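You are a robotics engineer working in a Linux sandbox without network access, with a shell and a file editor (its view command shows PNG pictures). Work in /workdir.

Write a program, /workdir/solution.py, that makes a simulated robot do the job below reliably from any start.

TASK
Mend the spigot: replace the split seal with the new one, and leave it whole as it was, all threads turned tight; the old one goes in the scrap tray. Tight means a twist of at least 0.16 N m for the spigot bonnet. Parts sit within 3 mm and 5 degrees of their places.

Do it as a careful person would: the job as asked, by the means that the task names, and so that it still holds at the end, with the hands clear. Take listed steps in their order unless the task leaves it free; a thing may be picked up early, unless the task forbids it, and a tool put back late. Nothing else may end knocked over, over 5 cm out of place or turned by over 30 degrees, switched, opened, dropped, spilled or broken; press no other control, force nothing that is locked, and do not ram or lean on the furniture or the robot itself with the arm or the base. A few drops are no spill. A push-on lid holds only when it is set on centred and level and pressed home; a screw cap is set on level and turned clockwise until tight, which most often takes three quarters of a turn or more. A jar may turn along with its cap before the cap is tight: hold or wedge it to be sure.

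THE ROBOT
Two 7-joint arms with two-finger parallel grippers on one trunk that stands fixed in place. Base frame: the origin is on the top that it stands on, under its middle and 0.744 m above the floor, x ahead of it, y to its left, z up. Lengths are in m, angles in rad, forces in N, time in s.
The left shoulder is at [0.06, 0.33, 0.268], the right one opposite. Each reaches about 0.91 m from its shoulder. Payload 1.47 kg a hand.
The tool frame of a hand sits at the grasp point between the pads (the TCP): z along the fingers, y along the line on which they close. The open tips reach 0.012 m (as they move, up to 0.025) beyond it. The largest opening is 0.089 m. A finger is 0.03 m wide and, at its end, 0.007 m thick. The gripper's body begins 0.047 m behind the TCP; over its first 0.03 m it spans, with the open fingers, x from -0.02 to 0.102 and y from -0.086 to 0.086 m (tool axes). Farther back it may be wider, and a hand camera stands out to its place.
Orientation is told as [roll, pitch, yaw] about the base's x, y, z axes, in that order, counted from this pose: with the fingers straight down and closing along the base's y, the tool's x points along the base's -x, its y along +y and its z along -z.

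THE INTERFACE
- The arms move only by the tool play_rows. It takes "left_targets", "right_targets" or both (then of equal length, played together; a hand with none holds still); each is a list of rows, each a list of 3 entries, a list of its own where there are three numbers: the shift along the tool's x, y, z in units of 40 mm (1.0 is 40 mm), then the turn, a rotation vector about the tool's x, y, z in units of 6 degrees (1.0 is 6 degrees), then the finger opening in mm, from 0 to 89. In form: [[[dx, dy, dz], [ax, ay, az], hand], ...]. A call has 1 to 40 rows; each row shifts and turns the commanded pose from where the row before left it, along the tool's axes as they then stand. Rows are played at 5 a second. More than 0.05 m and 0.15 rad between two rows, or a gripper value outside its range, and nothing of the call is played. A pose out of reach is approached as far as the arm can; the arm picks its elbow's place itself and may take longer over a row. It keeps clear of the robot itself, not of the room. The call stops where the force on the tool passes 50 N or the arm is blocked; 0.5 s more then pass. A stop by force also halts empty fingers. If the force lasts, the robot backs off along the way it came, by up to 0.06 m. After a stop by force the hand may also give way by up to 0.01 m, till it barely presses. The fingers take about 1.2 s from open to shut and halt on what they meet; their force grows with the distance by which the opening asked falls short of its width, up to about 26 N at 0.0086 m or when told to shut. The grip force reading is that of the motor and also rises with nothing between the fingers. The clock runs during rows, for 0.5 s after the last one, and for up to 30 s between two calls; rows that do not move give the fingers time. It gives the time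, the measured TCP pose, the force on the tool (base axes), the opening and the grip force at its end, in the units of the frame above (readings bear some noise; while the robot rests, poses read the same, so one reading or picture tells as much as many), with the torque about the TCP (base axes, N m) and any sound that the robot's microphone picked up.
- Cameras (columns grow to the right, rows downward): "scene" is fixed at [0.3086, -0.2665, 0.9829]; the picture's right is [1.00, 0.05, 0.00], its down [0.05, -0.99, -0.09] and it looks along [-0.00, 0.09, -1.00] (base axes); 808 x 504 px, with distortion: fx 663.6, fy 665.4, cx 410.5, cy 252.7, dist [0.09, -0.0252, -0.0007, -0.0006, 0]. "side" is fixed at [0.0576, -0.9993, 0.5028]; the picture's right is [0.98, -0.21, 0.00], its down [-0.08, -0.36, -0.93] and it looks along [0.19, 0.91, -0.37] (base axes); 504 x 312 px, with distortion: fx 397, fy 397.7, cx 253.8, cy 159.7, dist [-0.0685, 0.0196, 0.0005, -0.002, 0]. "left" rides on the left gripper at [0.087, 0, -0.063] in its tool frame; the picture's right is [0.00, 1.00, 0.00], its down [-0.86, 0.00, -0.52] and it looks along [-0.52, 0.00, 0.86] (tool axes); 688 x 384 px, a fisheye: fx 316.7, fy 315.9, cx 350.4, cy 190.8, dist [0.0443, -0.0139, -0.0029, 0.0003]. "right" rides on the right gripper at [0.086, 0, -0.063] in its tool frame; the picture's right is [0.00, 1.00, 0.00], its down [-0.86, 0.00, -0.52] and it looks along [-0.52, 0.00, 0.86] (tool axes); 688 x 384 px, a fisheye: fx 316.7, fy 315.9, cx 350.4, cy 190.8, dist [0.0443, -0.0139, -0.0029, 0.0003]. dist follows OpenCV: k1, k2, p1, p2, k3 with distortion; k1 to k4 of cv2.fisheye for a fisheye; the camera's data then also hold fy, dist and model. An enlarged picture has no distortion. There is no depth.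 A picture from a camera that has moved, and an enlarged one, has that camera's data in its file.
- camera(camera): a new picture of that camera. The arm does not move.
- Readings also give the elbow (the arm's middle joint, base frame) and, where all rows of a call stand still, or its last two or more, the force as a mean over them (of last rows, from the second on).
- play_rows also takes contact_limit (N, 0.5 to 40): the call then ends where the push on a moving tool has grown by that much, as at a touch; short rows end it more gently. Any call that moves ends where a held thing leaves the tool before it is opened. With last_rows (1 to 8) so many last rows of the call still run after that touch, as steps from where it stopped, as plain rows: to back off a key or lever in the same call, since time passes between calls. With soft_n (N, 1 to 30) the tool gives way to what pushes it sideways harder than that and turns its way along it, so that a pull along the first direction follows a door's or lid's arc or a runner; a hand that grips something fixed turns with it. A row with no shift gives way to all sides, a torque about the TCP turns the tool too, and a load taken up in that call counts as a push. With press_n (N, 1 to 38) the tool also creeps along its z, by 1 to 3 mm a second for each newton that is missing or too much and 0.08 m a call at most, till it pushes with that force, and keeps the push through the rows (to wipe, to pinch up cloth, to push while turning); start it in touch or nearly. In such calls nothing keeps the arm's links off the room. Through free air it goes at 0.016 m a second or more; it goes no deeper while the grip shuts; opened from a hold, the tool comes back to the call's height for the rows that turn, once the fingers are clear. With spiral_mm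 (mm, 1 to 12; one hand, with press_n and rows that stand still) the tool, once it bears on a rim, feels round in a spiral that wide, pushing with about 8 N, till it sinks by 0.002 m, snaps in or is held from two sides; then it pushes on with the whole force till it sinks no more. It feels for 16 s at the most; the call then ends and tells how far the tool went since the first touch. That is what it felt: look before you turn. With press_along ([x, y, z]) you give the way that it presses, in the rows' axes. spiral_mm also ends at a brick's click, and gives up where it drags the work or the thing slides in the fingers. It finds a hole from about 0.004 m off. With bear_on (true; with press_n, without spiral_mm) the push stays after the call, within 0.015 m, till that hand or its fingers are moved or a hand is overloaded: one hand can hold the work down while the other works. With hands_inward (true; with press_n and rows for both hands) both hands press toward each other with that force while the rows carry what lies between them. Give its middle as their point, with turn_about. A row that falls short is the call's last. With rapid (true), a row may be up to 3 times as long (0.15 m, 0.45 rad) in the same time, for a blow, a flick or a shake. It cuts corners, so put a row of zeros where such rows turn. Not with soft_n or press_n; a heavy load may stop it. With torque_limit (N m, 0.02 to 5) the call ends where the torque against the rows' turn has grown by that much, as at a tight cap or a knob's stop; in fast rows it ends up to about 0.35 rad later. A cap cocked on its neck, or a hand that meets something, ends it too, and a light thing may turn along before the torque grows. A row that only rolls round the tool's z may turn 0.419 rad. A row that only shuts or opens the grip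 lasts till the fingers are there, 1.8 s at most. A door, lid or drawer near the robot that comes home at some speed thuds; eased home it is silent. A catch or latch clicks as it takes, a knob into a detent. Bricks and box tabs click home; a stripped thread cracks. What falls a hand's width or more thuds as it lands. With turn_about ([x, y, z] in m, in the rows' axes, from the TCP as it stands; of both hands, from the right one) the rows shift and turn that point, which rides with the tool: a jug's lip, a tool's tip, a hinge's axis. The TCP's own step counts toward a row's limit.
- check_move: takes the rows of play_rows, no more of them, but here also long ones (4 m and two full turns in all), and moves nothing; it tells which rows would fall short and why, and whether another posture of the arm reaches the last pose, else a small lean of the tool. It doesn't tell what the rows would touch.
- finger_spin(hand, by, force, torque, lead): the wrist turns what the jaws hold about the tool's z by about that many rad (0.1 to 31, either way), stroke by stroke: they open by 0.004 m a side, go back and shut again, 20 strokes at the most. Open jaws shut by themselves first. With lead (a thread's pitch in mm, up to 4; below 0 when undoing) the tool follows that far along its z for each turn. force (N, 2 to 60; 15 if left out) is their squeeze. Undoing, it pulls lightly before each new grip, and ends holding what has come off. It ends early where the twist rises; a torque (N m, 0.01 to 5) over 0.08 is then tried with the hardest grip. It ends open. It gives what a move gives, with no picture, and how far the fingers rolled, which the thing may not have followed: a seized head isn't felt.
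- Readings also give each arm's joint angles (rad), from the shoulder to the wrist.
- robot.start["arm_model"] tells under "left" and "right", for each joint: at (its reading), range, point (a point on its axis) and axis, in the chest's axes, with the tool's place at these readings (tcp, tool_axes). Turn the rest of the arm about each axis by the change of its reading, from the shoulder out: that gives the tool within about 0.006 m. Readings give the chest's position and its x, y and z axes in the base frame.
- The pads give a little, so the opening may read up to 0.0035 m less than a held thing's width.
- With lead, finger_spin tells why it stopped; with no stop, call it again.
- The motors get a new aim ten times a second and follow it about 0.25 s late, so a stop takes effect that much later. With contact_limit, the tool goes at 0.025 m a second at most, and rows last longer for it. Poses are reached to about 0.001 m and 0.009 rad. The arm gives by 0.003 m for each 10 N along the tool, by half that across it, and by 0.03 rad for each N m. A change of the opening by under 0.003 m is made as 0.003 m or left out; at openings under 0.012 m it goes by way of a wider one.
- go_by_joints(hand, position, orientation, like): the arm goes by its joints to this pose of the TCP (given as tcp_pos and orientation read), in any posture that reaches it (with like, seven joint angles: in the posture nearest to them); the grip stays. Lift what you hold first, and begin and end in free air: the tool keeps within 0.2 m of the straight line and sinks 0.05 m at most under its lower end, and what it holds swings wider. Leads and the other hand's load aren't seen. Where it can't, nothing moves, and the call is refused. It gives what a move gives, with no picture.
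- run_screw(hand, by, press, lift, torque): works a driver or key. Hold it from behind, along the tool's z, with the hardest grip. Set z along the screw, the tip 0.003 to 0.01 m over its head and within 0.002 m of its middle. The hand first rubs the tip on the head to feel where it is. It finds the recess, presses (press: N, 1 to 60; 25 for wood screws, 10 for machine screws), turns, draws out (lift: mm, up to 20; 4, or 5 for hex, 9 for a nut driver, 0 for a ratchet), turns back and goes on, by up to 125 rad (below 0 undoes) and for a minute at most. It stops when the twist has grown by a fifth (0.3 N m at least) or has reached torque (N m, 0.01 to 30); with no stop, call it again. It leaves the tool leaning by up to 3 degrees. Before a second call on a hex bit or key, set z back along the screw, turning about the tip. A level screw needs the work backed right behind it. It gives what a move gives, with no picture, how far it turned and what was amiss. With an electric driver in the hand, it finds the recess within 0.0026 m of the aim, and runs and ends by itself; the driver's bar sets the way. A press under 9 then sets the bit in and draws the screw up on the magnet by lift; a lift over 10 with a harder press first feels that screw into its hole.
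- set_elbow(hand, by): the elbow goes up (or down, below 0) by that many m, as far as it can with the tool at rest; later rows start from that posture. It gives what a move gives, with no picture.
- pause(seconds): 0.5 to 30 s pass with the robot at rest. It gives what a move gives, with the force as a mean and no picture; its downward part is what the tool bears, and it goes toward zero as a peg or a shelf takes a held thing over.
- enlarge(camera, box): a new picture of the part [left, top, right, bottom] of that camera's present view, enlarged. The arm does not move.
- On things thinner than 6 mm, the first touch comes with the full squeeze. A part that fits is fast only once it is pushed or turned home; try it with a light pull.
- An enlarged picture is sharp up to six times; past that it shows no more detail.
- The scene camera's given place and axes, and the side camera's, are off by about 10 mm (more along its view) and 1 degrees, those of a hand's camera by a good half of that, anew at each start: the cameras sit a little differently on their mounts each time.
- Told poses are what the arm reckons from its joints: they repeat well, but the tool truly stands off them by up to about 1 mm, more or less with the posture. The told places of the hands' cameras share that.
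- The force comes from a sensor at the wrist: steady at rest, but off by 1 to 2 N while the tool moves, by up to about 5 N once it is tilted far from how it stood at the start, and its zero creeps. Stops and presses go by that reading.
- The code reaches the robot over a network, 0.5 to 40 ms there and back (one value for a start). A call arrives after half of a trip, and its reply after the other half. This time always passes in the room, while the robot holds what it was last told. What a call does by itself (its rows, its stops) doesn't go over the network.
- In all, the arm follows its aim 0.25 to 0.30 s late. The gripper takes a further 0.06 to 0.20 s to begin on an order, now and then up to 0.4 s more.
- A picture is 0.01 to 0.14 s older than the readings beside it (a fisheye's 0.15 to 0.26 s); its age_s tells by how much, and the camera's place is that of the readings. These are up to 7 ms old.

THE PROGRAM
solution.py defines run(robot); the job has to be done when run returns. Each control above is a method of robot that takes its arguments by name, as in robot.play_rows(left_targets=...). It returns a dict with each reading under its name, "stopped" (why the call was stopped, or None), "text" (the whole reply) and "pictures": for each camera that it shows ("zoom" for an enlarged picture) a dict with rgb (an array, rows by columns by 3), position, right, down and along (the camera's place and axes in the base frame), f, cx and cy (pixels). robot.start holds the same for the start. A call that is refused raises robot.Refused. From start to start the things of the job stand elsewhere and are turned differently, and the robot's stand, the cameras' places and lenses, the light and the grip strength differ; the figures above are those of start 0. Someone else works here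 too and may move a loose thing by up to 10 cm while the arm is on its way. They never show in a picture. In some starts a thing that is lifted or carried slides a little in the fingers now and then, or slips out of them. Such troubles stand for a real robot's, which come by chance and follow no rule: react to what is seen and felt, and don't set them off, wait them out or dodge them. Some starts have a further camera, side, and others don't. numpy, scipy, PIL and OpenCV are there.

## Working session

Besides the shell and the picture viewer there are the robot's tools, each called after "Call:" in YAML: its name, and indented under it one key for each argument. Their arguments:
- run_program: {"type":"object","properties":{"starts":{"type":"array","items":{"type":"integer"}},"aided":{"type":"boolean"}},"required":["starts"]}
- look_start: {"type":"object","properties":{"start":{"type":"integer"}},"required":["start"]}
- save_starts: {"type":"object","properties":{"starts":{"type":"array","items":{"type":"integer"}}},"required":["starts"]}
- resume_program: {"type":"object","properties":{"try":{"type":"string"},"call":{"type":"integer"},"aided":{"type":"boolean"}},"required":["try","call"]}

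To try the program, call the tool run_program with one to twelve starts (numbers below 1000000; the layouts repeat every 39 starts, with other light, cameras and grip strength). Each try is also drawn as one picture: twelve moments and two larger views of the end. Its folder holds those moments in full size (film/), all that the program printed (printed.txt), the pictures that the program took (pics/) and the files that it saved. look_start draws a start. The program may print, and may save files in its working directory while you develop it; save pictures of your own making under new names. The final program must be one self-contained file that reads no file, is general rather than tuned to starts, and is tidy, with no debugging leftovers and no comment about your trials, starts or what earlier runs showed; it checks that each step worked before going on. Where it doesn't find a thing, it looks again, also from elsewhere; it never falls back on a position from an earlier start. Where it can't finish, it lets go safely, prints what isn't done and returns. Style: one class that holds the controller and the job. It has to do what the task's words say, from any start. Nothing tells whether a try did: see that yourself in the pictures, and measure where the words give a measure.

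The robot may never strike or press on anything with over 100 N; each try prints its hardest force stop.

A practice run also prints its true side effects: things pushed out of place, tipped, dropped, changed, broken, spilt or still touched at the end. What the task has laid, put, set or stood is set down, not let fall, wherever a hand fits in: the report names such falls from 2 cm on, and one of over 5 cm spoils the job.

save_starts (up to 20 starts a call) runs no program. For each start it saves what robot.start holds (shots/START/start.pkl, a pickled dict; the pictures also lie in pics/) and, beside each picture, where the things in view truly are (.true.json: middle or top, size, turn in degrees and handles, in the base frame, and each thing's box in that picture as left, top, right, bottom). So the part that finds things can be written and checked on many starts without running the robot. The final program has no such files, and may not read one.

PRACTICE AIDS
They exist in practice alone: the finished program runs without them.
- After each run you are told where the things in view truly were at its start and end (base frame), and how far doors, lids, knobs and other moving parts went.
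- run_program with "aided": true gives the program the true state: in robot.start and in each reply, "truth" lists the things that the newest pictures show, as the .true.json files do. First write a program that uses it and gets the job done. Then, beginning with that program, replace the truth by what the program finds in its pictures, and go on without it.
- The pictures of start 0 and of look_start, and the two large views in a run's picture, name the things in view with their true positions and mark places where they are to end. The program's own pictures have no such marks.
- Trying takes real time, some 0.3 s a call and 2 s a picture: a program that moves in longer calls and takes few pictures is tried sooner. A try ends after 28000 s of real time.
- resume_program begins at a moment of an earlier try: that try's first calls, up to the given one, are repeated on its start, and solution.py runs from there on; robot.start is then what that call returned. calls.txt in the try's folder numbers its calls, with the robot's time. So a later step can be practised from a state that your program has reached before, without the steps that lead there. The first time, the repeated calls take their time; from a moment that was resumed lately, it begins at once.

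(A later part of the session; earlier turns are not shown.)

```bash
cd /workdir && sed -n 1,420p dev/p2.py
```

```text
# ---------------------------------------------------------------- controller and job

class SpigotMender:
    """Drives one arm at a time. A step that goes wrong raises RuntimeError and is tried afresh.

    A stance is a tool pose as (x, y, z, swivel, lean about x, lean about y); the swivel is the
    hand's turn about the vertical, counted from the middle of the wrist's range.
    """

    def __init__(self, robot):
        self.robot = robot
        self.readings = dict(robot.start)
        self.shoulders = {hand: np.add(arm["point"][1], robot.start["chest position"])
                          for hand, arm in robot.start["arm_model"].items() if hand in ("left", "right")}
        self.mounts, self.lenses = {}, {}
        self.hand, self.flipped, self.aim, self.opening = None, False, None, None
        self.table = 0.0
        self.poses = {}
        self.held, self.in_hand = None, None
        self.cells, self.bare, self.room = None, None, None
        self.lever_heading, self.undone, self.done_up = None, 0.0, 0.0

    # ------------------------------------------------------------ talking to the robot

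    def call(self, control, **arguments):
        try:
            reply = getattr(self.robot, control)(**arguments)
        except self.robot.Refused as refusal:
            raise RuntimeError(f"{control} was refused: {refusal}") from None
        self.readings.update(reply)
        return reply

    def read(self, reading):
        return np.array(self.readings[f"{self.hand}_{reading}"])

    def tool(self):
        turn = Rotation.from_euler("xyz", self.read("orientation")).as_rotvec()
        return frame(self.read("tcp_pos"), turn) @ np.diag([-1, 1, -1, 1])

    def rows(self, poses):
        steps = inv([self.aim, *poses[:-1]]) @ poses
        turns = Rotation.from_matrix(steps[:, :3, :3]).as_rotvec(degrees=True)
        return {f"{self.hand}_targets": [[(step[:3, 3] / 0.04).tolist(), (turn / 6).tolist(), 1000 * self.opening]
                                         for step, turn in zip(steps, turns)]}

    def play(self, poses, **options):
        """Moves through the poses and comes to rest. Returns whether a limit in options ended it."""
        for first in range(0, len(poses), 38):
            part = list(poses[first:first + 38])
            reply = self.call("play_rows", **self.rows(part + 2 * part[-1:]), **options)
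            stopped = reply["stopped"] or ("out of reach" if "out of reach" in reply["text"] else "")
            self.aim = self.tool() if stopped else part[-1]
            if self.held and self.read("finger_gap") < 0.6 * PARTS[self.held].width:
                name, self.held = self.held, None
                self.poses[name] = frame([*self.aim[:2, 3], self.table])
                raise RuntimeError(f"the {name} slipped out of the fingers")
            if stopped:
                if options and "asked" in stopped:
                    return True
                raise RuntimeError(stopped)
        return False

    def line(self, goal, step=0.02, **options):
        """Moves straight to a nearby pose, by this many metres a row."""
        shift = goal[:3, 3] - self.aim[:3, 3]
        turn = Rotation.from_matrix(goal[:3, :3] @ self.aim[:3, :3].T).as_rotvec()
        count = int(max(norm(shift) / step, norm(turn) / 0.12)) + 1
        return self.play([moved(self.aim, shift * i / count, turn * i / count)
                          for i in range(1, count + 1)], **options)

    def set_fingers(self, opening):
        if opening != self.opening:
            self.opening = opening
            self.play([self.aim])

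    def reachable_rows(self, poses):
        """How many of the poses the arm can go through, one after the other, from where it is."""
        short = re.search(r"fall short: rows? (\d+)", self.call("check_move", **self.rows(poses))["text"])
        return int(short.group(1)) - 1 if short else len(poses)

    # ------------------------------------------------------------ choosing poses and ways

    def poses_of(self, stances):
        stances = np.atleast_2d(stances)
        headings = bearing(stances[:, :3] - self.shoulders[self.hand]) + stances[:, 3] + np.pi * self.flipped
        leans = Rotation.from_rotvec(np.c_[stances[:, 4:], np.zeros(len(stances))])
        poses = np.tile(np.eye(4), (len(stances), 1, 1))
        poses[:, :3, :3] = (leans * Rotation.from_rotvec(np.outer(headings, UP))).as_matrix() * [1, -1, -1]
        poses[:, :3, 3] = stances[:, :3]
        return poses

    def stances_of(self, poses):
        poses = np.reshape(poses, (-1, 4, 4))
        leans = unit(np.cross(-UP, poses[:, :3, 2])) * np.arccos(np.clip(-poses[:, 2, 2:3], -1, 1))
        headings = bearing(Rotation.from_rotvec(-leans).apply(poses[:, :3, 0]))
        swivels = headings - bearing(poses[:, :3, 3] - self.shoulders[self.hand]) - np.pi * self.flipped
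        return np.c_[poses[:, :3, 3], wrap(swivels), leans[:, :2]]

    def hand_balls(self):
        """The hand, its camera and what it holds as balls (x, y, z, radius) in the tool frame."""
        gap = PARTS[self.held].width if self.held else self.opening
        half, tip = gap / 2, tip_reach(gap)
        side = [(0.009, half + 0.004, tip - 0.006, 0.007), (-0.009, half + 0.004, tip - 0.006, 0.007),
                (0, half + 0.006, tip - 0.028, 0.017), (0, half + 0.014, -0.028, 0.017),
                (0, 0.045 + half / 2, -0.06, 0.02), (0, 0.02, -0.1, 0.034)]
        balls = side + [(x, -y, z, r) for x, y, z, r in side]
        balls += [(0.085, 0, -0.067, 0.02), (0.058, 0, -0.095, 0.016),
                  (0, 0, -0.135, 0.04), (0, 0, -0.19, 0.04), (0, 0, -0.25, 0.042)]
        if self.held:
            part = PARTS[self.held]
            balls.append((*carry(self.in_hand, 0.011 * UP), part.radius + 0.003))
        return np.array(balls)

    def posts(self, ignore=()):
        """The robot's stand and the known things as upright cylinders (x, y, radius, height)."""
        posts = [(*shoulder[:2], 0.078, 0.4) for shoulder in self.shoulders.values()]
        posts += [(0, 0, 0.055, 0.16), (-0.03, 0, 0.035, 1.0)]
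        for name, pose in self.poses.items():
            if name in ignore or name == self.held:
                continue
            if name == "spigot":
                spots = [(0, 0, 0.015), (0.03, 0, 0.012), (0.06, 0, 0.017), (0.058, 0.02, 0.01), (0.058, -0.02, 0.01)]
                posts += [(*carry(pose, (x, y, 0))[:2], r, RIM) for x, y, r in spots["neck" in ignore:]]
            elif name == "tray":
                posts += [(*p[:2], 0.032, 0.022) for p in carry(pose, block((-0.018, 0.018), (-0.028, 0.028), [0]))]
            else:
                part = PARTS[name]
                ends = carry(pose, np.outer([0.011, part.height - 0.008], UP))
                posts += [(*p[:2], part.radius, max(p[2] - self.table + 0.008, 2 * part.radius)) for p in ends]
        return np.array(posts)

    def clearance(self, poses, ignore=()):
        """Least distance of the hand from the posts, and from what may stand on unseen table."""
        balls, posts = self.hand_balls(), self.posts(ignore)
        points = np.einsum("nij,mj->nmi", poses[:, :3, :3], balls[:, :3]) + poses[:, None, :3, 3]
        heights = points[..., 2] - self.table
        beside = norm(points[..., None, :2] - posts[:, :2], axis=-1) - posts[:, 2]
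        above = heights[..., None] - posts[:, 3]
        gaps = np.where((beside > 0) & (above > 0), np.hypot(beside, above), np.maximum(beside, above)).min(-1)
        gaps = np.minimum(gaps, np.where(balls[:, 2] < -0.02, heights, 1.0))
        slope = (2 * self.look_up(self.room, points) + heights) / 5 ** 0.5  # as steep as a leaning board
        gaps = np.minimum(gaps, np.maximum(slope, heights - 0.27))
        return (gaps - balls[:, 3]).min(1)

    def strain(self, poses, ignore=()):
        """How awkward each pose is: about 1 where the hand would touch or the arm fall short."""
        poses = np.reshape(poses, (-1, 4, 4))
        along = poses[:, :3, 2]
        wrist = poses[:, :3, 3] - 0.247 * along - self.shoulders[self.hand]
        outward = unit(wrist - along * (wrist * along).sum(1, keepdims=True))
        stretch = norm(wrist + (0.076 if self.flipped else -0.076) * outward, axis=1)
        swivel = abs(self.stances_of(poses)[:, 3])
        cramp = stretch - 0.5 if self.flipped else 0.26 - norm(wrist[:, :2], axis=1)
        excesses = [1 - self.clearance(poses, ignore) / 0.025, (stretch - 0.605) / 0.04, cramp / 0.03,
                    (swivel - (1.9 if self.flipped else 2.4)) / 0.45]
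        return (np.maximum(excesses, 0) ** 2).sum(0)

    def ways(self, start, goal):
        """Lists of stances to pass on the way, the plainest first."""
        yield []
        lowest = self.table + TRAVEL
        detours = [0 * UP, *0.05 * circle(8), *0.11 * circle(8), *0.2 * circle(8)]
        for level in (lowest, max(lowest, start[2], goal[2]), lowest + 0.14):
            a, b = (np.r_[stance[:2], max(stance[2], level), stance[3:]] for stance in (start, goal))
            yield [a, b]
            for detour in detours:
                hub = (a[:3] + b[:3]) / 2 + detour
                yield [a, np.r_[hub, a[3:]], np.r_[hub, b[3:]], b]

    def travel(self, goal, then=()):
        """Goes through free air to the goal, if the poses in then can follow. Returns whether it did."""
        start, end = self.stances_of([self.aim, goal])
        bearable = max(0.4, self.strain([self.aim, goal]).max() + 0.05)
        paths = []
        for way in self.ways(start, end):
            legs = [np.linspace(a, b, int(max(norm(b[:3] - a[:3]) / 0.035, self.angle(a, b) / 0.125)) + 2)[1:]
                    for a, b in zip([start, *way], [*way, end])]
            path = self.poses_of(np.vstack(legs))
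            excess = max(0.0, self.strain(path).max() - bearable)
            paths.append((excess + len(path) / 300, path))
            if excess == 0 and len(paths) <= 2:
                break
        for _, path in sorted(paths, key=lambda pair: pair[0])[:3]:
            trial = [*path[::-(1 + len(path) // 36)][::-1], *then]
            if self.reachable_rows(trial) == len(trial):
                self.play(path)
                self.aim[:3, 3] += 0.3 * (self.read("tcp_pos") - self.aim[:3, 3])
                return True
        return False

    def angle(self, a, b):
        """Upper bound on how fast the tool turns between two stances, as an angle for the whole leg."""
        headings = np.unwrap(bearing(np.linspace(a[:3], b[:3], 21) - self.shoulders[self.hand]))
        return abs(20 * np.diff(headings) + b[3] - a[3]).max() + norm(b[4:] - a[4:])

    def approach(self, goals, costs=0.0, lift=0.0, ignore=()):
        """Goes to lift above the easiest of the goal poses that the arm can reach; returns that goal."""
        goals = np.array(goals)
        above = frame(lift * UP) @ goals
        stances = self.stances_of(goals)
        costs = costs + np.maximum(self.strain(goals, ignore), self.strain(above, ignore))
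        costs += 0.02 * abs(stances[:, 3] - self.stances_of(self.aim)[0, 3])
        for _ in range(min(10, len(goals))):
            best = costs.argmin()
            if self.clearance(goals[[best]], ignore)[0] > -0.015 and self.travel(above[best], [goals[best]]):
                return goals[best]
            costs += np.exp(-norm((stances - stances[best]) / [0.03, 0.03, 0.03, 0.5, 0.15, 0.15], axis=1))
            costs[best] = np.inf
        raise RuntimeError("the arm finds no free way to the place")

    def rise(self, height=TRAVEL):
        """Lifts the tool straight up to this height above the table, or as far as the arm goes."""
        lift = self.table + height - self.aim[2, 3]
        if lift > 0.002:
            path = [moved(self.aim, z * UP) for z in np.linspace(0, lift, int(lift / 0.015) + 2)[1:]]
            self.play(path[:self.reachable_rows(path)])

    # ------------------------------------------------------------ choosing the arm

    def select(self, hand, flipped=False):
        self.hand, self.flipped = hand, flipped
        self.aim, self.opening = self.tool(), float(np.clip(self.read("finger_gap"), 0, 0.089))

    def take_posture(self, radius, azimuth, joints):
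        self.rise(0.38)
        place = self.shoulders[self.hand][:2] + radius * np.array([np.cos(azimuth), np.sin(azimuth)])
        pose = self.poses_of([*place, 0.39, 0, 0, 0])[0] @ np.diag([-1, 1, -1, 1])
        self.call("go_by_joints", hand=self.hand, position=pose[:3, 3].tolist(), like=joints,
                  orientation=Rotation.from_matrix(pose[:3, :3]).as_euler("xyz").tolist())
        self.aim = self.tool()

    def choose_arm(self, points):
        """Readies the arm and wrist posture that work best at the points, and parks the other arm.

        Returns whether that was a change. A flipped wrist reaches close to the arm's own base.
        """
        before = self.hand, self.flipped, self.opening
        costs = {}
        for self.hand, self.flipped, self.opening in product(self.shoulders, (False, True), [0.04]):
            effort = 0.0
            for point in points:
                poses, leans = self.poses_over(point, 0.0)
                effort += (self.strain(poses, [*PARTS, "neck", "tray"]) + 6 * leans).min()
            costs[self.hand, self.flipped] = effort + 0.9 * self.flipped - 0.8 * (before[:2] == (self.hand, self.flipped))
        self.hand, self.flipped, self.opening = before
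        hand, flipped = min(costs, key=costs.get)
        if (hand, flipped) == before[:2]:
            return False
        other = "left" if hand == "right" else "right"
        self.select(other)
        if min(norm((point - self.shoulders[other])[:2]) for point in points) < 0.4:
            self.take_posture(0.52, 1.41 * np.sign(self.shoulders[other][1]), [1.6, -0.2, -3.0, 1.3, 0, 1.64, 0])
        elif min(norm((point - self.aim[:3, 3])[:2]) for point in points) < 0.65:
            self.take_posture(0.32, 0.0, [0, -0.5, 0, 2.0, 0, 1.64, 0])
        self.select(hand, flipped)
        if flipped:
            self.take_posture(0.28, 0.0, [0, 0, 0, 1.6, 3.0, -1.54, 0])
        elif abs(self.read("joint angles")[[2, 4]]).max() > 2:
            self.take_posture(0.32, 0.0, [0, -0.5, 0, 2.0, 0, 1.64, 0])
        return True

    # ------------------------------------------------------------ looking

    def look(self, point=None, width=0.0, camera=None):
        """A new view, by default from the working hand; enlarged to a width about a point, if given."""
        camera = camera or self.hand
        if point is None:
            picture = self.call("camera", camera=camera)["pictures"][camera]
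        else:
            lens = self.lenses[camera]
            local = carry(inv(self.tool() @ lens.on_tool), point)
            half = np.clip(0.5 * width * lens.focal[0] / norm(local), 70, lens.size[1] / 2)
            middle = np.clip(project(lens, local), half, lens.size - half)
            box = np.r_[middle - half, middle + half].round().astype(int).tolist()
            picture = self.call("enlarge", camera=camera, box=box)["pictures"]["zoom"]
        view = make_view(picture, self.mounts.get(camera, np.eye(4)))
        view.fingers = []
        if camera == self.hand:
            view.fingers = [(finger_shape(self.read("finger_gap")), self.tool())]
            view.on_tool = inv(self.tool()) @ view.pose
            if point is None:
                self.lenses[camera] = view
                self.chart(view)
        return view

    def chart(self, view):
        """Notes where the view shows bare table, and how far each place is from unknown things."""
        pixels = project(view, carry(inv(view.pose), self.cells))
        self.bare |= (colour_at(view, pixels, GREEN) > 0.6) & (unit(view.pose[:3, 3] - self.cells)[..., 2] > 0.45)
        known = self.bare.copy()
        discs = [(shoulder, 0.115) for shoulder in self.shoulders.values()] + [(0 * UP, 0.08)]
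        for name, pose in self.poses.items():
            discs.append((carry(pose, (0.027 * (name == "spigot"), 0, 0)), 0.035 if name in PARTS else 0.085))
        for centre, radius in discs:
            known |= norm(self.cells[..., :2] - centre[:2], axis=-1) < radius
        known = cv2.medianBlur(known.astype(np.uint8), 5)
        self.room = 0.005 * (distance_transform_edt(known) - distance_transform_edt(1 - known))

    def look_up(self, chart, points):
        indices = (points[..., :2] - self.cells[0, 0, :2]) / 0.005
        return map_coordinates(chart, np.moveaxis(indices, -1, 0), order=1, mode="nearest")

    def poses_over(self, point, distance):
        """Tool poses that point at a place from this distance, and how much each leans."""
        leans = [(0, 0), *0.17 * circle(8)[:, :2], *0.35 * circle(12)[:, :2], *0.52 * circle(12)[:, :2]]
        stances = np.array([[*point, swivel, *lean] for swivel in np.linspace(-2.8, 2.8, 17) for lean in leans])
        return self.poses_of(stances) @ frame(-distance * UP), norm(stances[:, 4:], axis=1)

    def hover(self, point, distance, unlike=()):
        """Brings the hand over a place, if it can with a swivel unlike the given ones. Returns its swivel."""
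        poses, leans = self.poses_over(point, distance)
        swivels = self.stances_of(poses)[:, 3]
        costs = 2 * leans + sum(0.5 * np.exp(-abs(wrap(swivels - other))) for other in unlike)
        return self.stances_of(self.approach(poses, costs))[0, 3]

    def in_front(self, view, name):
        """What may hide the named thing in a view, as (model, pose in the camera's frame)."""
        things = [(SHAPES["spigot"], self.poses["spigot"])] + view.fingers
        if self.held not in (None, name):
            things.append((SHAPES[self.held], self.tool() @ self.in_hand))
        return [(model, inv(view.pose) @ pose) for model, pose in things]

    def measure(self, name, view, pose, spread, axes=np.eye(4)):
        """Refines a pose by shifts and turns along the given axes. Returns it and how well it fits."""
        model, others, to_camera = SHAPES[name], self.in_front(view, name), inv(view.pose)

        def place(x):
            return moved(pose, axes[:3, :3] @ x[:3], axes[:3, :3] @ x[3:])

        x, share = fit_edges([view], lambda x, _: [(model, to_camera @ place(x), 1)] + [(*o, 0) for o in others],
                             np.maximum(spread, 1e-6))
        colours = outline_scores(view, model, to_camera @ place(x), np.zeros((1, 3)), 0.0012, others)[0]
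        return place(x), share * float(ramp(colours, 0, 0.2))

    def spot_spigot(self, view, centre, radius):
        """The spigot's rough pose, by its red lever on a dark body over a pale plate; or None."""
        rests = [frame(BONNET_HOME * UP, angle * UP) for angle in np.arange(6) * np.pi / 6]
        levers = []
        for _, pose in spot(view, SHAPES["bonnet"], rests, centre, radius, 12):
            if all(norm(pose[:3, 3] - other[:3, 3]) > 0.02 for other in levers):
                levers.append(pose)
        shifts, to_camera = grid(0.002, 0.004, 0.004, 0), inv(view.pose)
        best, found = 0.22, None
        for lever, angle in product(levers[:5], np.arange(48) * TURN / 48):
            pose = frame(lever[:3, 3] - BONNET_HOME * UP, angle * UP)
            scores = outline_scores(view, SHAPES["spigot"], to_camera @ pose, shifts @ view.pose[:3, :3], 0.003,
                                    [(SHAPES["bonnet"], to_camera @ lever)])
            if scores.max() > best:
                best, found = scores.max(), moved(pose, shifts[scores.argmax()])
        return found

    def first_views(self):
        """Views in which to seek the spigot: those of the start, then new ones with the arms swung about."""
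        for camera in ("scene", "left", "right", "side"):
            if camera in self.robot.start["pictures"]:
                yield make_view(self.robot.start["pictures"][camera], np.eye(4))
        for azimuth, hand in product((0.0, 0.9, -0.7), self.shoulders):
            self.select(hand)
            side = np.sign(self.shoulders[hand][1])
            self.take_posture(0.32, azimuth * side, [-azimuth, -0.5, 0, 2.0, 0, 1.64, 0])
            for camera in ("scene", hand):
                yield make_view(self.call("camera", camera=camera)["pictures"][camera], np.eye(4))

    def find_spigot(self):
        for view in self.first_views():
            pose = self.spot_spigot(view, np.array([0.2, 0, self.table]), 1.2)
            if pose is not None:
                break
        else:
            raise RuntimeError("no camera shows the spigot")
        self.hand = None
        self.poses = {"spigot": pose, "bonnet": moved(pose, BONNET_HOME * UP)}
        self.cells = (pose[:3, 3] + grid(0.005, 0.6, 0.6, 0)).reshape(241, 241, 3)
        self.bare = np.zeros(self.cells.shape[:2], bool)
        for name in ("tray", "new seal"):
            found = spot(view, SHAPES[name], self.rests(name), pose[:3, 3], 0.3, 30 if name in PARTS else 3)
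            if found and found[0][0] > 0.2:
                self.poses[name] = found[0][1]
        self.chart(view)

    def calibrate_on_fingers(self):
        """A first measure of how the hand camera sits, from where it shows the fingers."""
        self.look()
        view = self.look(self.aim[:3, 3], 0.13)
        (model, tool), shifts = view.fingers[0], grid(0.0015, 0.015, 0.015, 0.021)
        pose = inv(view.told) @ tool
        pose = moved(pose, shifts[outline_scores(view, model, pose, shifts, 0.001).argmax()])
        x, share = fit_edges([view], lambda x, _: [(model, moved(pose, x), 1)], [0.005] * 3)
        if share > 0.4:
            self.mounts[self.hand] = inv(view.told) @ tool @ inv(moved(pose, x))

    def measure_spigot(self):
        """Fits the spigot, and with it the hand camera's mount, to close views from several sides."""
        self.set_fingers(0.056)
        centre = self.poses["spigot"][:3, 3]
        self.hover(centre + 0.1 * UP, 0.19)
        self.calibrate_on_fingers()
        capped = self.on_spigot("bonnet")
        if self.lever_heading is None:
            pose = self.spot_spigot(self.look(), centre, 0.1)
            if pose is None:
                raise RuntimeError("the hand camera does not show the spigot")
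            self.poses.update(spigot=pose, bonnet=moved(pose, BONNET_HOME * UP))
        spigot, bonnet = self.poses["spigot"], self.poses["bonnet"]
        views, swivels = [], []
        for _ in range(3):
            swivels.append(self.hover(spigot[:3, 3] + 0.1 * UP, 0.09, swivels))
            self.look()
            views.append(self.look(spigot[:3, 3] + 0.1 * UP, 0.21))

        def place(x):
            return moved(spigot, x[6:9], x[9] * UP), moved(bonnet, x[6:9], (x[9] + x[10]) * UP)

        def arrange(x, view):
            to_camera = inv(view.pose @ frame(x[:3], x[3:6]))
            things = [*zip([SHAPES["spigot"], SHAPES["bonnet"]][:1 + capped], place(x)), *view.fingers]
            return [(model, to_camera @ pose, 1) for model, pose in things]

        x, share = fit_edges(views, arrange, [0.003] * 3 + [0.01] * 6 + [0.1, 0.05],
```

```bash
cd /workdir && sed -n 420,900p dev/p2.py; cat dev/dbg.py
```

```text
        x, share = fit_edges(views, arrange, [0.003] * 3 + [0.01] * 6 + [0.1, 0.05],
                             (0.008, 0.006, 0.004, 0.003, 0.002, 0.001, 0.0007, 0.0007))
        if share < 0.5:
            raise RuntimeError("the spigot's edges do not fit its model")
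        self.mounts[self.hand] = inv(views[0].told) @ views[0].pose @ frame(x[:3], x[3:6])
        self.poses["spigot"] = place(x)[0]
        self.table = self.cells[..., 2] = self.poses["spigot"][2, 3]
        if capped:
            self.poses["bonnet"] = place(x)[1]
        if self.lever_heading is None:
            self.lever_heading = bearing(self.poses["bonnet"][:3, 0])

    def on_spigot(self, name):
        offset = self.poses[name][:3, 3] - self.poses["spigot"][:3, 3]
        return bool(norm(offset[:2]) < 0.012 and offset[2] > 0.04)

    def in_tray(self, point):
        return "tray" in self.poses and bool((abs(carry(inv(self.poses["tray"]), point)[:2]) < (0.04, 0.05)).all())

    def floor(self, point):
        """Height of the table, or of the tray's floor or the spigot's plate, under a point."""
        x, y, _ = carry(inv(self.poses["spigot"]), point)
        return self.table + 0.004 * (self.in_tray(point) or (-0.03 < x < 0.085 and abs(y) < 0.044))

    def rests(self, name, fallen=False):
        """The ways in which a thing can stand, or lie, on a level top."""
        if not fallen:
            angles = {"tray": np.arange(12) * np.pi / 12, "bonnet": np.arange(16) * TURN / 16}.get(name, [0.0])
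            return [frame(turn=angle * UP) for angle in angles]
        if name == "bonnet":
            sides = [frame(height * UP, (0, tilt, 0)) @ frame(turn=roll * UP)
                     for height, tilt in ((0.02, np.pi / 2), (0.026, 1.95)) for roll in (0, np.pi / 2)]
        else:
            sides = [frame(0.0095 * UP, (0, 1.505, 0))]
        return [frame(turn=angle * UP) @ side for angle in np.arange(24) * TURN / 24 for side in sides]

    def sightings(self, name, view, centre, radius):
        """Poses (with how well they fit, the best first) at which a view shows a loose thing."""
        found = []
        for fallen in (False, True)[:1 + (name in PARTS)]:
            level = np.r_[centre[:2], self.table if name == "tray" else self.floor(centre)]
            guesses = spot(view, SHAPES[name], self.rests(name, fallen), level, radius,
                           4 if fallen or name != "new seal" else 16)
            for _, pose in guesses[:4]:
                if name in PARTS:
                    pose = moved(pose, (self.floor(carry(pose, 0.012 * UP)) - level[2]) * UP)
                pose, fit = self.measure(name, view, pose, [0.005, 0.005, 0, 0, 0, 0.2 * (fallen or "seal" not in name)])
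                found.append((fit, pose))
            if found and max(fit for fit, _ in found) > 0.75:
                break
        return sorted(found, key=lambda pair: -pair[0])

    def sight(self, name, view, centre, radius, least=0.6):
        """Notes the thing's pose if the view shows it near a place. Returns whether it does."""
        found = self.sightings(name, view, centre, radius)
        if found and found[0][0] > least:
            self.poses[name] = found[0][1]
        return bool(found and found[0][0] > least)

    def locate(self, name):
        """Finds a loose thing anew: where it was last seen, then from higher up, then all around."""
        spigot = self.poses["spigot"][:3, 3]
        last = np.r_[self.poses.get(name, self.poses["spigot"])[:2, 3], self.table]
        around = [p for p in spigot + 0.17 * circle(6) if self.look_up(self.room, p[None])[0] > 0]
        swivels = []
        for point, height in [(last, 0.2), (last, 0.3), (spigot, 0.3)] + [(p, 0.3) for p in around]:
            try:
                swivels.append(self.hover(point, height, swivels[-2:]))
            except RuntimeError:
                if self.held is None and name == "tray" and self.opening == 0:
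                    raise
                continue
            if self.sight(name, self.look(), point, 0.3):
                return
        raise RuntimeError(f"the {name} is nowhere to be seen")

    # ------------------------------------------------------------ picking and placing

    def grips(self, name, leans):
        """Tool poses that take the part as it stands or lies, the hand leaning about its closing line."""
        pose, part = self.poses[name], PARTS[name]
        poses, used = [], []
        for heading, lean in product(np.arange(48) * TURN / 48, leans):
            turn = frame(turn=heading * UP) @ np.diag([1, -1, -1, 1]) @ frame(turn=(0, lean, 0))
            tips = carry(pose, (part.tips + 0.016 * abs(np.sin(lean))) * UP)
            poses.append(moved(turn, tips) @ frame(-tip_reach(part.width) * UP))
            used.append(lean)
        return np.array(poses), np.array(used)

    def lower(self, goal):
        if self.line(goal, 0.005, contact_limit=6):
            raise RuntimeError("the hand touched something on its way down")

    def close_on(self, name):
        self.set_fingers(0.0)
        if abs(self.read("finger_gap") - PARTS[name].width) > 0.004:
            raise RuntimeError(f"the fingers did not close on the {name}")
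        self.held, self.in_hand = name, inv(self.tool()) @ self.poses[name]
        self.in_hand[1, 3] = 0.0

    def release(self):
        """Opens the fingers just clear of the part, where it is."""
        if self.held:
            self.poses[self.held], self.held = self.tool() @ self.in_hand, None
        self.set_fingers(round(float(self.read("finger_gap")) + 0.016, 3))

    def pick_up(self, name, extra_cost=lambda goals: 0.0):
        """Takes a loose part, checking from just above it and again around it that it is still there."""
        part = PARTS[name]
        self.set_fingers(part.width + 0.02)
        goals, leans = self.grips(name, np.radians([0, 8, -8, 15, -15, 22, -22]))
        goal = self.approach(goals, 3 * abs(leans) + extra_cost(goals), part.height - part.tips + 0.02, [name])
        for last in (False, True):
            before = self.poses[name][:3, 3]
            if not self.sight(name, self.look(before + 0.02 * UP, 0.11), before, 0.03, 0.5):
                raise RuntimeError(f"the {name} is no longer where it was")
            shift = self.poses[name][:3, 3] - before
            if norm(shift) > (0.004 if last else 0.012):
                raise RuntimeError(f"the {name} has moved")
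            goal = moved(goal, shift)
            if not last or norm(shift) > 0.001:
                self.lower(goal)
        self.close_on(name)
        self.rise()

    def check_hold(self):
        """Looks how the part now sits in the fingers, since it may have slid."""
        tool = self.tool()
        pose = tool @ self.in_hand
        view = self.look(carry(pose, 0.015 * UP), 0.1)
        shifts = grid(0.001, 0.008, 0, 0.012) @ tool[:3, :3].T
        scores = outline_scores(view, SHAPES[self.held], inv(view.pose) @ pose, shifts @ view.pose[:3, :3], 0.001,
                                self.in_front(view, self.held))
        pose = moved(pose, shifts[(scores - 5 * norm(shifts, axis=1)).argmax()])
        pose, fit = self.measure(self.held, view, pose, [0.001, 0.0003, 0.002, 0, 0.05, 0], tool)
        return inv(tool) @ pose, fit

    def holds_at(self, point, headings=np.arange(48) * TURN / 48):
        """Tool poses that stand the held part upright on a point, turned to these headings."""
        return np.array([frame(point, heading * UP) for heading in headings]) @ inv(self.in_hand)

    def set_down(self, goal):
        """Lowers the held part till it touches, lets go and lifts the hand."""
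        self.lower(moved(goal, 0.012 * UP))
        if not self.line(moved(goal, -0.008 * UP), 0.001, contact_limit=3):
            raise RuntimeError(f"the {self.held} met nothing to stand on")
        self.release()
        self.rise()

    def free_spots(self):
        """Places on the bare table near the spigot with room around them, the best first."""
        points = self.cells[::3, ::3].reshape(-1, 3)
        points = points[norm(points - self.poses["spigot"][:3, 3], axis=1) < 0.35]
        posts = self.posts()
        space = np.minimum(self.look_up(0.005 * distance_transform_edt(self.bare), points),
                           (norm(points[:, None, :2] - posts[:, :2], axis=2) - posts[:, 2]).min(1))
        points, space = points[space > 0.03], space[space > 0.03]
        costs = norm(points - self.poses["spigot"][:3, 3], axis=1) + 12 * np.maximum(0.075 - space, 0)
        for swivel in np.linspace(-1.9, 1.9, 5):
            stances = np.c_[points + 0.027 * UP, np.tile([swivel, 0, 0], (len(points), 1))]
            costs += 0.2 * np.minimum(self.strain(self.poses_of(stances)), 1.5)
        return points[np.argsort(costs)]

    def put_on_table(self):
        """Stands the held part on a spot that the hand camera shows to be bare."""
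        tried = []
        for point in self.free_spots():
            if len(tried) == 6 or any(norm(point - other) < 0.04 for other in tried):
                continue
            tried.append(point)
            goal = self.approach(self.holds_at(point), lift=0.09)
            view = self.look()
            pixels = project(view, carry(inv(view.pose), point + grid(0.004, 0.024, 0.024, 0)))
            if colour_at(view, pixels, GREEN).mean() > 0.85:
                return self.set_down(goal)
        raise RuntimeError(f"there is no free place for the {self.held}")

    # ------------------------------------------------------------ working at the spigot

    def swivel_range(self):
        """The swivels between which the open hand can turn where it is."""
        stance, ends = self.stances_of(self.aim)[0], []
        opening, self.opening = self.opening, 0.058
        for way in (-1, 1):
            swivels = np.arange(stance[3], way * 2.6, way * 0.15)
            poses = self.poses_of([np.r_[stance[:3], swivel, stance[4:]] for swivel in [stance[3], *swivels]])
            count = self.reachable_rows(poses)
            ends.append(swivels[max(0, count - 3)] if len(swivels) else stance[3])
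        self.opening = opening
        return ends

    def spin(self, angle, step=0.35, **options):
        """Turns the hand about the spigot's axis, anticlockwise; a held bonnet follows its thread."""
        count = int(abs(angle) / step) + 1
        axis = frame(self.poses["spigot"][:3, 3])
        lead = PITCH / TURN * UP * (self.held is not None)
        return self.play([axis @ frame(lead * a, a * UP) @ inv(axis) @ self.aim
                          for a in np.linspace(0, angle, count + 1)[1:]], **options)

    def centre_hand(self, lift=0.0):
        """Sets the hand upright on the spigot's axis again."""
        stance = self.stances_of(self.aim)[0]
        self.line(self.poses_of([*self.poses["spigot"][:2, 3], stance[2] + lift, stance[3], 0, 0])[0])

    def reach_for(self, name):
        """Puts the open fingers around a part that is on the spigot."""
        part = PARTS[name]
        self.set_fingers(part.width + 0.016)
        self.lower(self.approach(self.grips(name, [0.0])[0], 0.0, part.height - part.tips + 0.015, [*PARTS, "neck"]))

    def unscrew(self):
        self.reach_for("bonnet")
        low, high = self.swivel_range()
        while self.undone < 8 * TURN and high - low > 0.25:
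            self.spin(low - self.stances_of(self.aim)[0, 3])
            self.close_on("bonnet")
            self.spin(high - low)
            self.undone += high - low
            if not self.line(moved(self.aim, 0.008 * UP), 0.001, contact_limit=7):
                return
            self.release()
            self.centre_hand()
        raise RuntimeError("the bonnet does not come off its thread")

    def take_off_bonnet(self):
        self.unscrew()
        self.rise()
        self.check_hold()
        self.put_on_table()
        self.poses["split seal"] = moved(self.poses["spigot"], SEAL_HOME * UP)

    def scrap_split_seal(self):
        name = "split seal"
        self.reach_for(name)
        self.close_on(name)
        self.line(moved(self.aim, 0.034 * UP), 0.002)
        self.rise()
        self.check_hold()
        self.locate("tray")
        spots = carry(self.poses["tray"], grid(0.012, 0.012, 0.024, 0) + 0.004 * UP)
        goals = np.vstack([self.holds_at(point) for point in spots])
        costs = 10 * norm(goals[:, :2, 3] - self.poses["tray"][:2, 3], axis=1)
        self.set_down(self.approach(goals, costs, 0.04, ["tray"]))
        self.locate(name)
        if not self.in_tray(carry(self.poses[name], 0.02 * UP)):
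            raise RuntimeError("the split seal is not in the tray")

    def seat_new_seal(self):
        name = "new seal"
        self.locate(name)
        self.pick_up(name)
        home = self.poses["spigot"][:3, 3] + SEAL_HOME * UP
        goal = self.approach(self.holds_at(home), lift=0.06, ignore=["neck"])
        self.check_hold()
        self.lower(moved(goal, 0.031 * UP))
        for z in np.arange(0.028, -0.005, -0.002):
            self.line(moved(goal, z * UP), 0.0021)
        self.release()
        self.line(moved(self.aim, 0.025 * UP))
        self.set_fingers(0.0)
        self.centre_hand()
        self.line(moved(self.aim, -0.02 * UP), 0.001, contact_limit=4)
        for _ in range(5):
            self.line(moved(self.aim, -0.002 * UP), 0.0021)
        self.rise()
        self.set_fingers(0.056)
        self.look(home + 0.03 * UP, 0.1)

    def screw_on_bonnet(self):
        name = "bonnet"
        self.locate(name)
        start = frame(self.poses["spigot"][:3, 3] + THREAD_START * UP, self.lever_heading * UP)
        self.pick_up(name, lambda goals: self.strain(start @ inv(self.poses[name]) @ goals, [*PARTS, "neck"]))
        goal = self.approach([start @ inv(self.in_hand)], lift=0.05, ignore=[*PARTS, "neck"])
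        self.check_hold()
        self.lower(moved(goal, 0.026 * UP))
        self.line(moved(goal, -0.006 * UP), 0.001, contact_limit=6)
        low, high = self.swivel_range()
        self.line(moved(self.aim, -0.0015 * UP))
        while self.done_up < 8 * TURN:
            before = self.stances_of(self.aim)[0, 3]
            tight = self.spin(low - before, 0.35 if self.done_up + before - low < 2.7 * TURN else 0.06, torque_limit=TIGHT)
            self.done_up += before - self.stances_of(self.aim)[0, 3]
            if tight:
                break
            self.release()
            self.centre_hand()
            self.spin(high - self.stances_of(self.aim)[0, 3])
            self.close_on(name)
        for _ in range(8):
            self.spin(-0.03)
            if self.read("torque")[2] > TIGHT:
                break
        self.release()
        self.rise(0.2)
        self.look(start[:3, 3], 0.15)

    def survey(self):
        if "spigot" not in self.poses or self.lever_heading is None:
            self.find_spigot()
        for _ in range(2):
            heights = {"spigot": 0.1, "new seal": 0.054, "tray": 0.06}
            points = [self.poses[name][:3, 3] + height * UP for name, height in heights.items() if name in self.poses]
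            if not self.choose_arm(points + 2 * points[:1]):
                return
            self.measure_spigot()
            self.locate("new seal")

    def recover(self):
        """Leaves the hand empty and above the work."""
        if self.hand:
            self.rise()

    def run(self):
        steps = [("find the spigot", self.survey), ("take the bonnet off", self.take_off_bonnet),
                 ("put the split seal in the scrap tray", self.scrap_split_seal),
                 ("seat the new seal", self.seat_new_seal), ("screw the bonnet on tight", self.screw_on_bonnet)]
        for index, (_, step) in enumerate(steps):
            try:
                step()
            except RuntimeError as trouble:
                print(trouble)
                self.recover()
                print("Not done: " + "; ".join(what for what, _ in steps[index:]))
                return
        print("The spigot is mended.")


def run(robot):
    SpigotMender(robot).run()


# ===== debug wrapper
import time, traceback, pickle, functools
np.set_printoptions(precision=4, suppress=True, linewidth=220)
LOG = []
def log(*a):
    open("log.txt", "a").write(" ".join(str(x) for x in a) + "\n")
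def mm(v): return (np.asarray(v) * 1000).round(1)
_fit = fit_edges
def fit_edges(views, arrange, spread, *a):
    x, share = _fit(views, arrange, spread, *a)
    if len(x) != 6: log("      fit", mm(x), round(share, 2))
    return x, share
class Dbg(SpigotMender):
    truth = {}; n = 0; views = []
    def call(self, control, **kw):
        try: r = super().call(control, **kw)
        except RuntimeError as e:
            log("   REFUSED", e); raise
        Dbg.n += 1
        for t in r.get("truth") or []: self.truth[t["name"]] = dict(t, at=r.get("t"))
        h = self.hand
        if control == "check_move":
            if "short" in r["text"]: log(f"   #{self.n} check", re.sub(r"(\d+), [\d, ]+", r"\1.. ", r["text"], 1)[:170])
        elif control not in ("camera", "enlarge"):
            opt = {k: v for k, v in kw.items() if "targets" not in k and k not in ("hand", "position", "orientation")}
            st = self.stances_of(self.tool())[0]
            extra = " | ".join(l for l in r["text"].split("\n") if not l.startswith(("left_", "right_", "chest", "t:")) and "joints allow" not in l)
            log(f"   #{self.n} t={r['t']} n={len(kw.get(h + '_targets', []))} {opt or ''} xy={mm(st[:2])} h={mm(st[2] - self.table)} sw={st[3]:.2f} ln={norm(st[4:]):.2f} F={r[h + '_ft_force']} Tz={r[h + '_torque'][2]} gap={mm(r[h + '_finger_gap'])} gf={r[h + '_grasp_force']} {extra[:150]}")
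        else:
            self.pic = next(iter(r["pictures"].values()))
        return r
    def tru(self, name):
        t = self.truth.get({"bonnet": "spigot bonnet", "tray": "scrap tray"}.get(name, name))
        return t if t and t["at"] == self.readings["t"] else None
    def err(self, name, pose):
        t = self.tru(name)
        if not t: return ""
        c = carry(pose, (PARTS[name].height / 2 if name in PARTS else 0.011) * UP)
        return f"ERR {mm(c - t.get('centre', t.get('top')))} yaw {np.degrees(wrap(bearing(pose[:3, 0]) - np.radians(t['yaw']))):.0f} truetilt {t.get('tilt')}"
    def look(self, *a, **k):
        v = super().look(*a, **k)
        self.views.append(dict(n=self.n, pic={k: x for k, x in self.pic.items() if k != "rgb"}, tool=self.tool(), gap=float(self.read("finger_gap")), mount=inv(v.told) @ v.pose,
                               poses=dict(self.poses), held=self.held, in_hand=self.in_hand, table=self.table, hand=self.hand, truth={k: t for k, t in self.truth.items() if t["at"] == self.readings["t"]}))
        return v
    def sightings(self, name, view, centre, radius):
        t0 = time.time(); f = super().sightings(name, view, centre, radius)
        log(f"   #{self.n} sight {name} r={radius}", [round(a, 2) for a, _ in f], *((mm(f[0][1][:3, 3]), "tilt", round(np.degrees(np.arccos(np.clip(f[0][1][2, 2], -1, 1)))), self.err(name, f[0][1])) if f else (self.tru(name),)), f"{time.time() - t0:.1f}s")
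        return f
    def check_hold(self):
        before = self.in_hand; out = super().check_hold(); p = out[0] if isinstance(out, tuple) else self.in_hand
        log(f"   #{self.n} hold {self.held} was", mm(before[:3, 3]), self.err(self.held, self.tool() @ before), "now", mm(p[:3, 3]), "tilt", np.degrees(p[0, 2]).round(1), out[1] if isinstance(out, tuple) else out, self.err(self.held, self.tool() @ p))
        return out
    def measure_spigot(self):
        super().measure_spigot()
        log("   spigot", mm(self.poses["spigot"][:3, 3]), self.err("bonnet", self.poses["bonnet"]), "mount", mm(self.mounts[self.hand][:3, 3]), self.hand, self.flipped)
def traced(name):
    def f(self, *a, **k):
        log(name, *[x for x in a if isinstance(x, str)])
        try: out = getattr(SpigotMender, name)(self, *a, **k)
        except RuntimeError as e:
            log("!!", name, e); raise
        if out is not None and name in ("swivel_range", "choose_arm", "find_on_spigot"): log("   ->", out)
        return out
    return f
for _n in "survey choose_arm locate pick_up set_down put_on_table swivel_range unscrew take_off_bonnet scrap_split_seal seat_new_seal screw_on_bonnet recover press_seal_home tighten stand_up find_on_spigot insert".split():
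    if hasattr(SpigotMender, _n): setattr(Dbg, _n, traced(_n))
def run(robot):
    m = Dbg(robot)
    for t in robot.start.get("truth") or []: m.truth[t["name"]] = dict(t, at=0.0)
    try: m.run()
    except Exception:
        log(traceback.format_exc()); print(traceback.format_exc()[-600:])
    pickle.dump(dict(views=m.views, bare=m.bare, room=m.room, origin=None if m.cells is None else m.cells[0, 0], poses=m.poses), open("dbg.pkl", "wb"))
```

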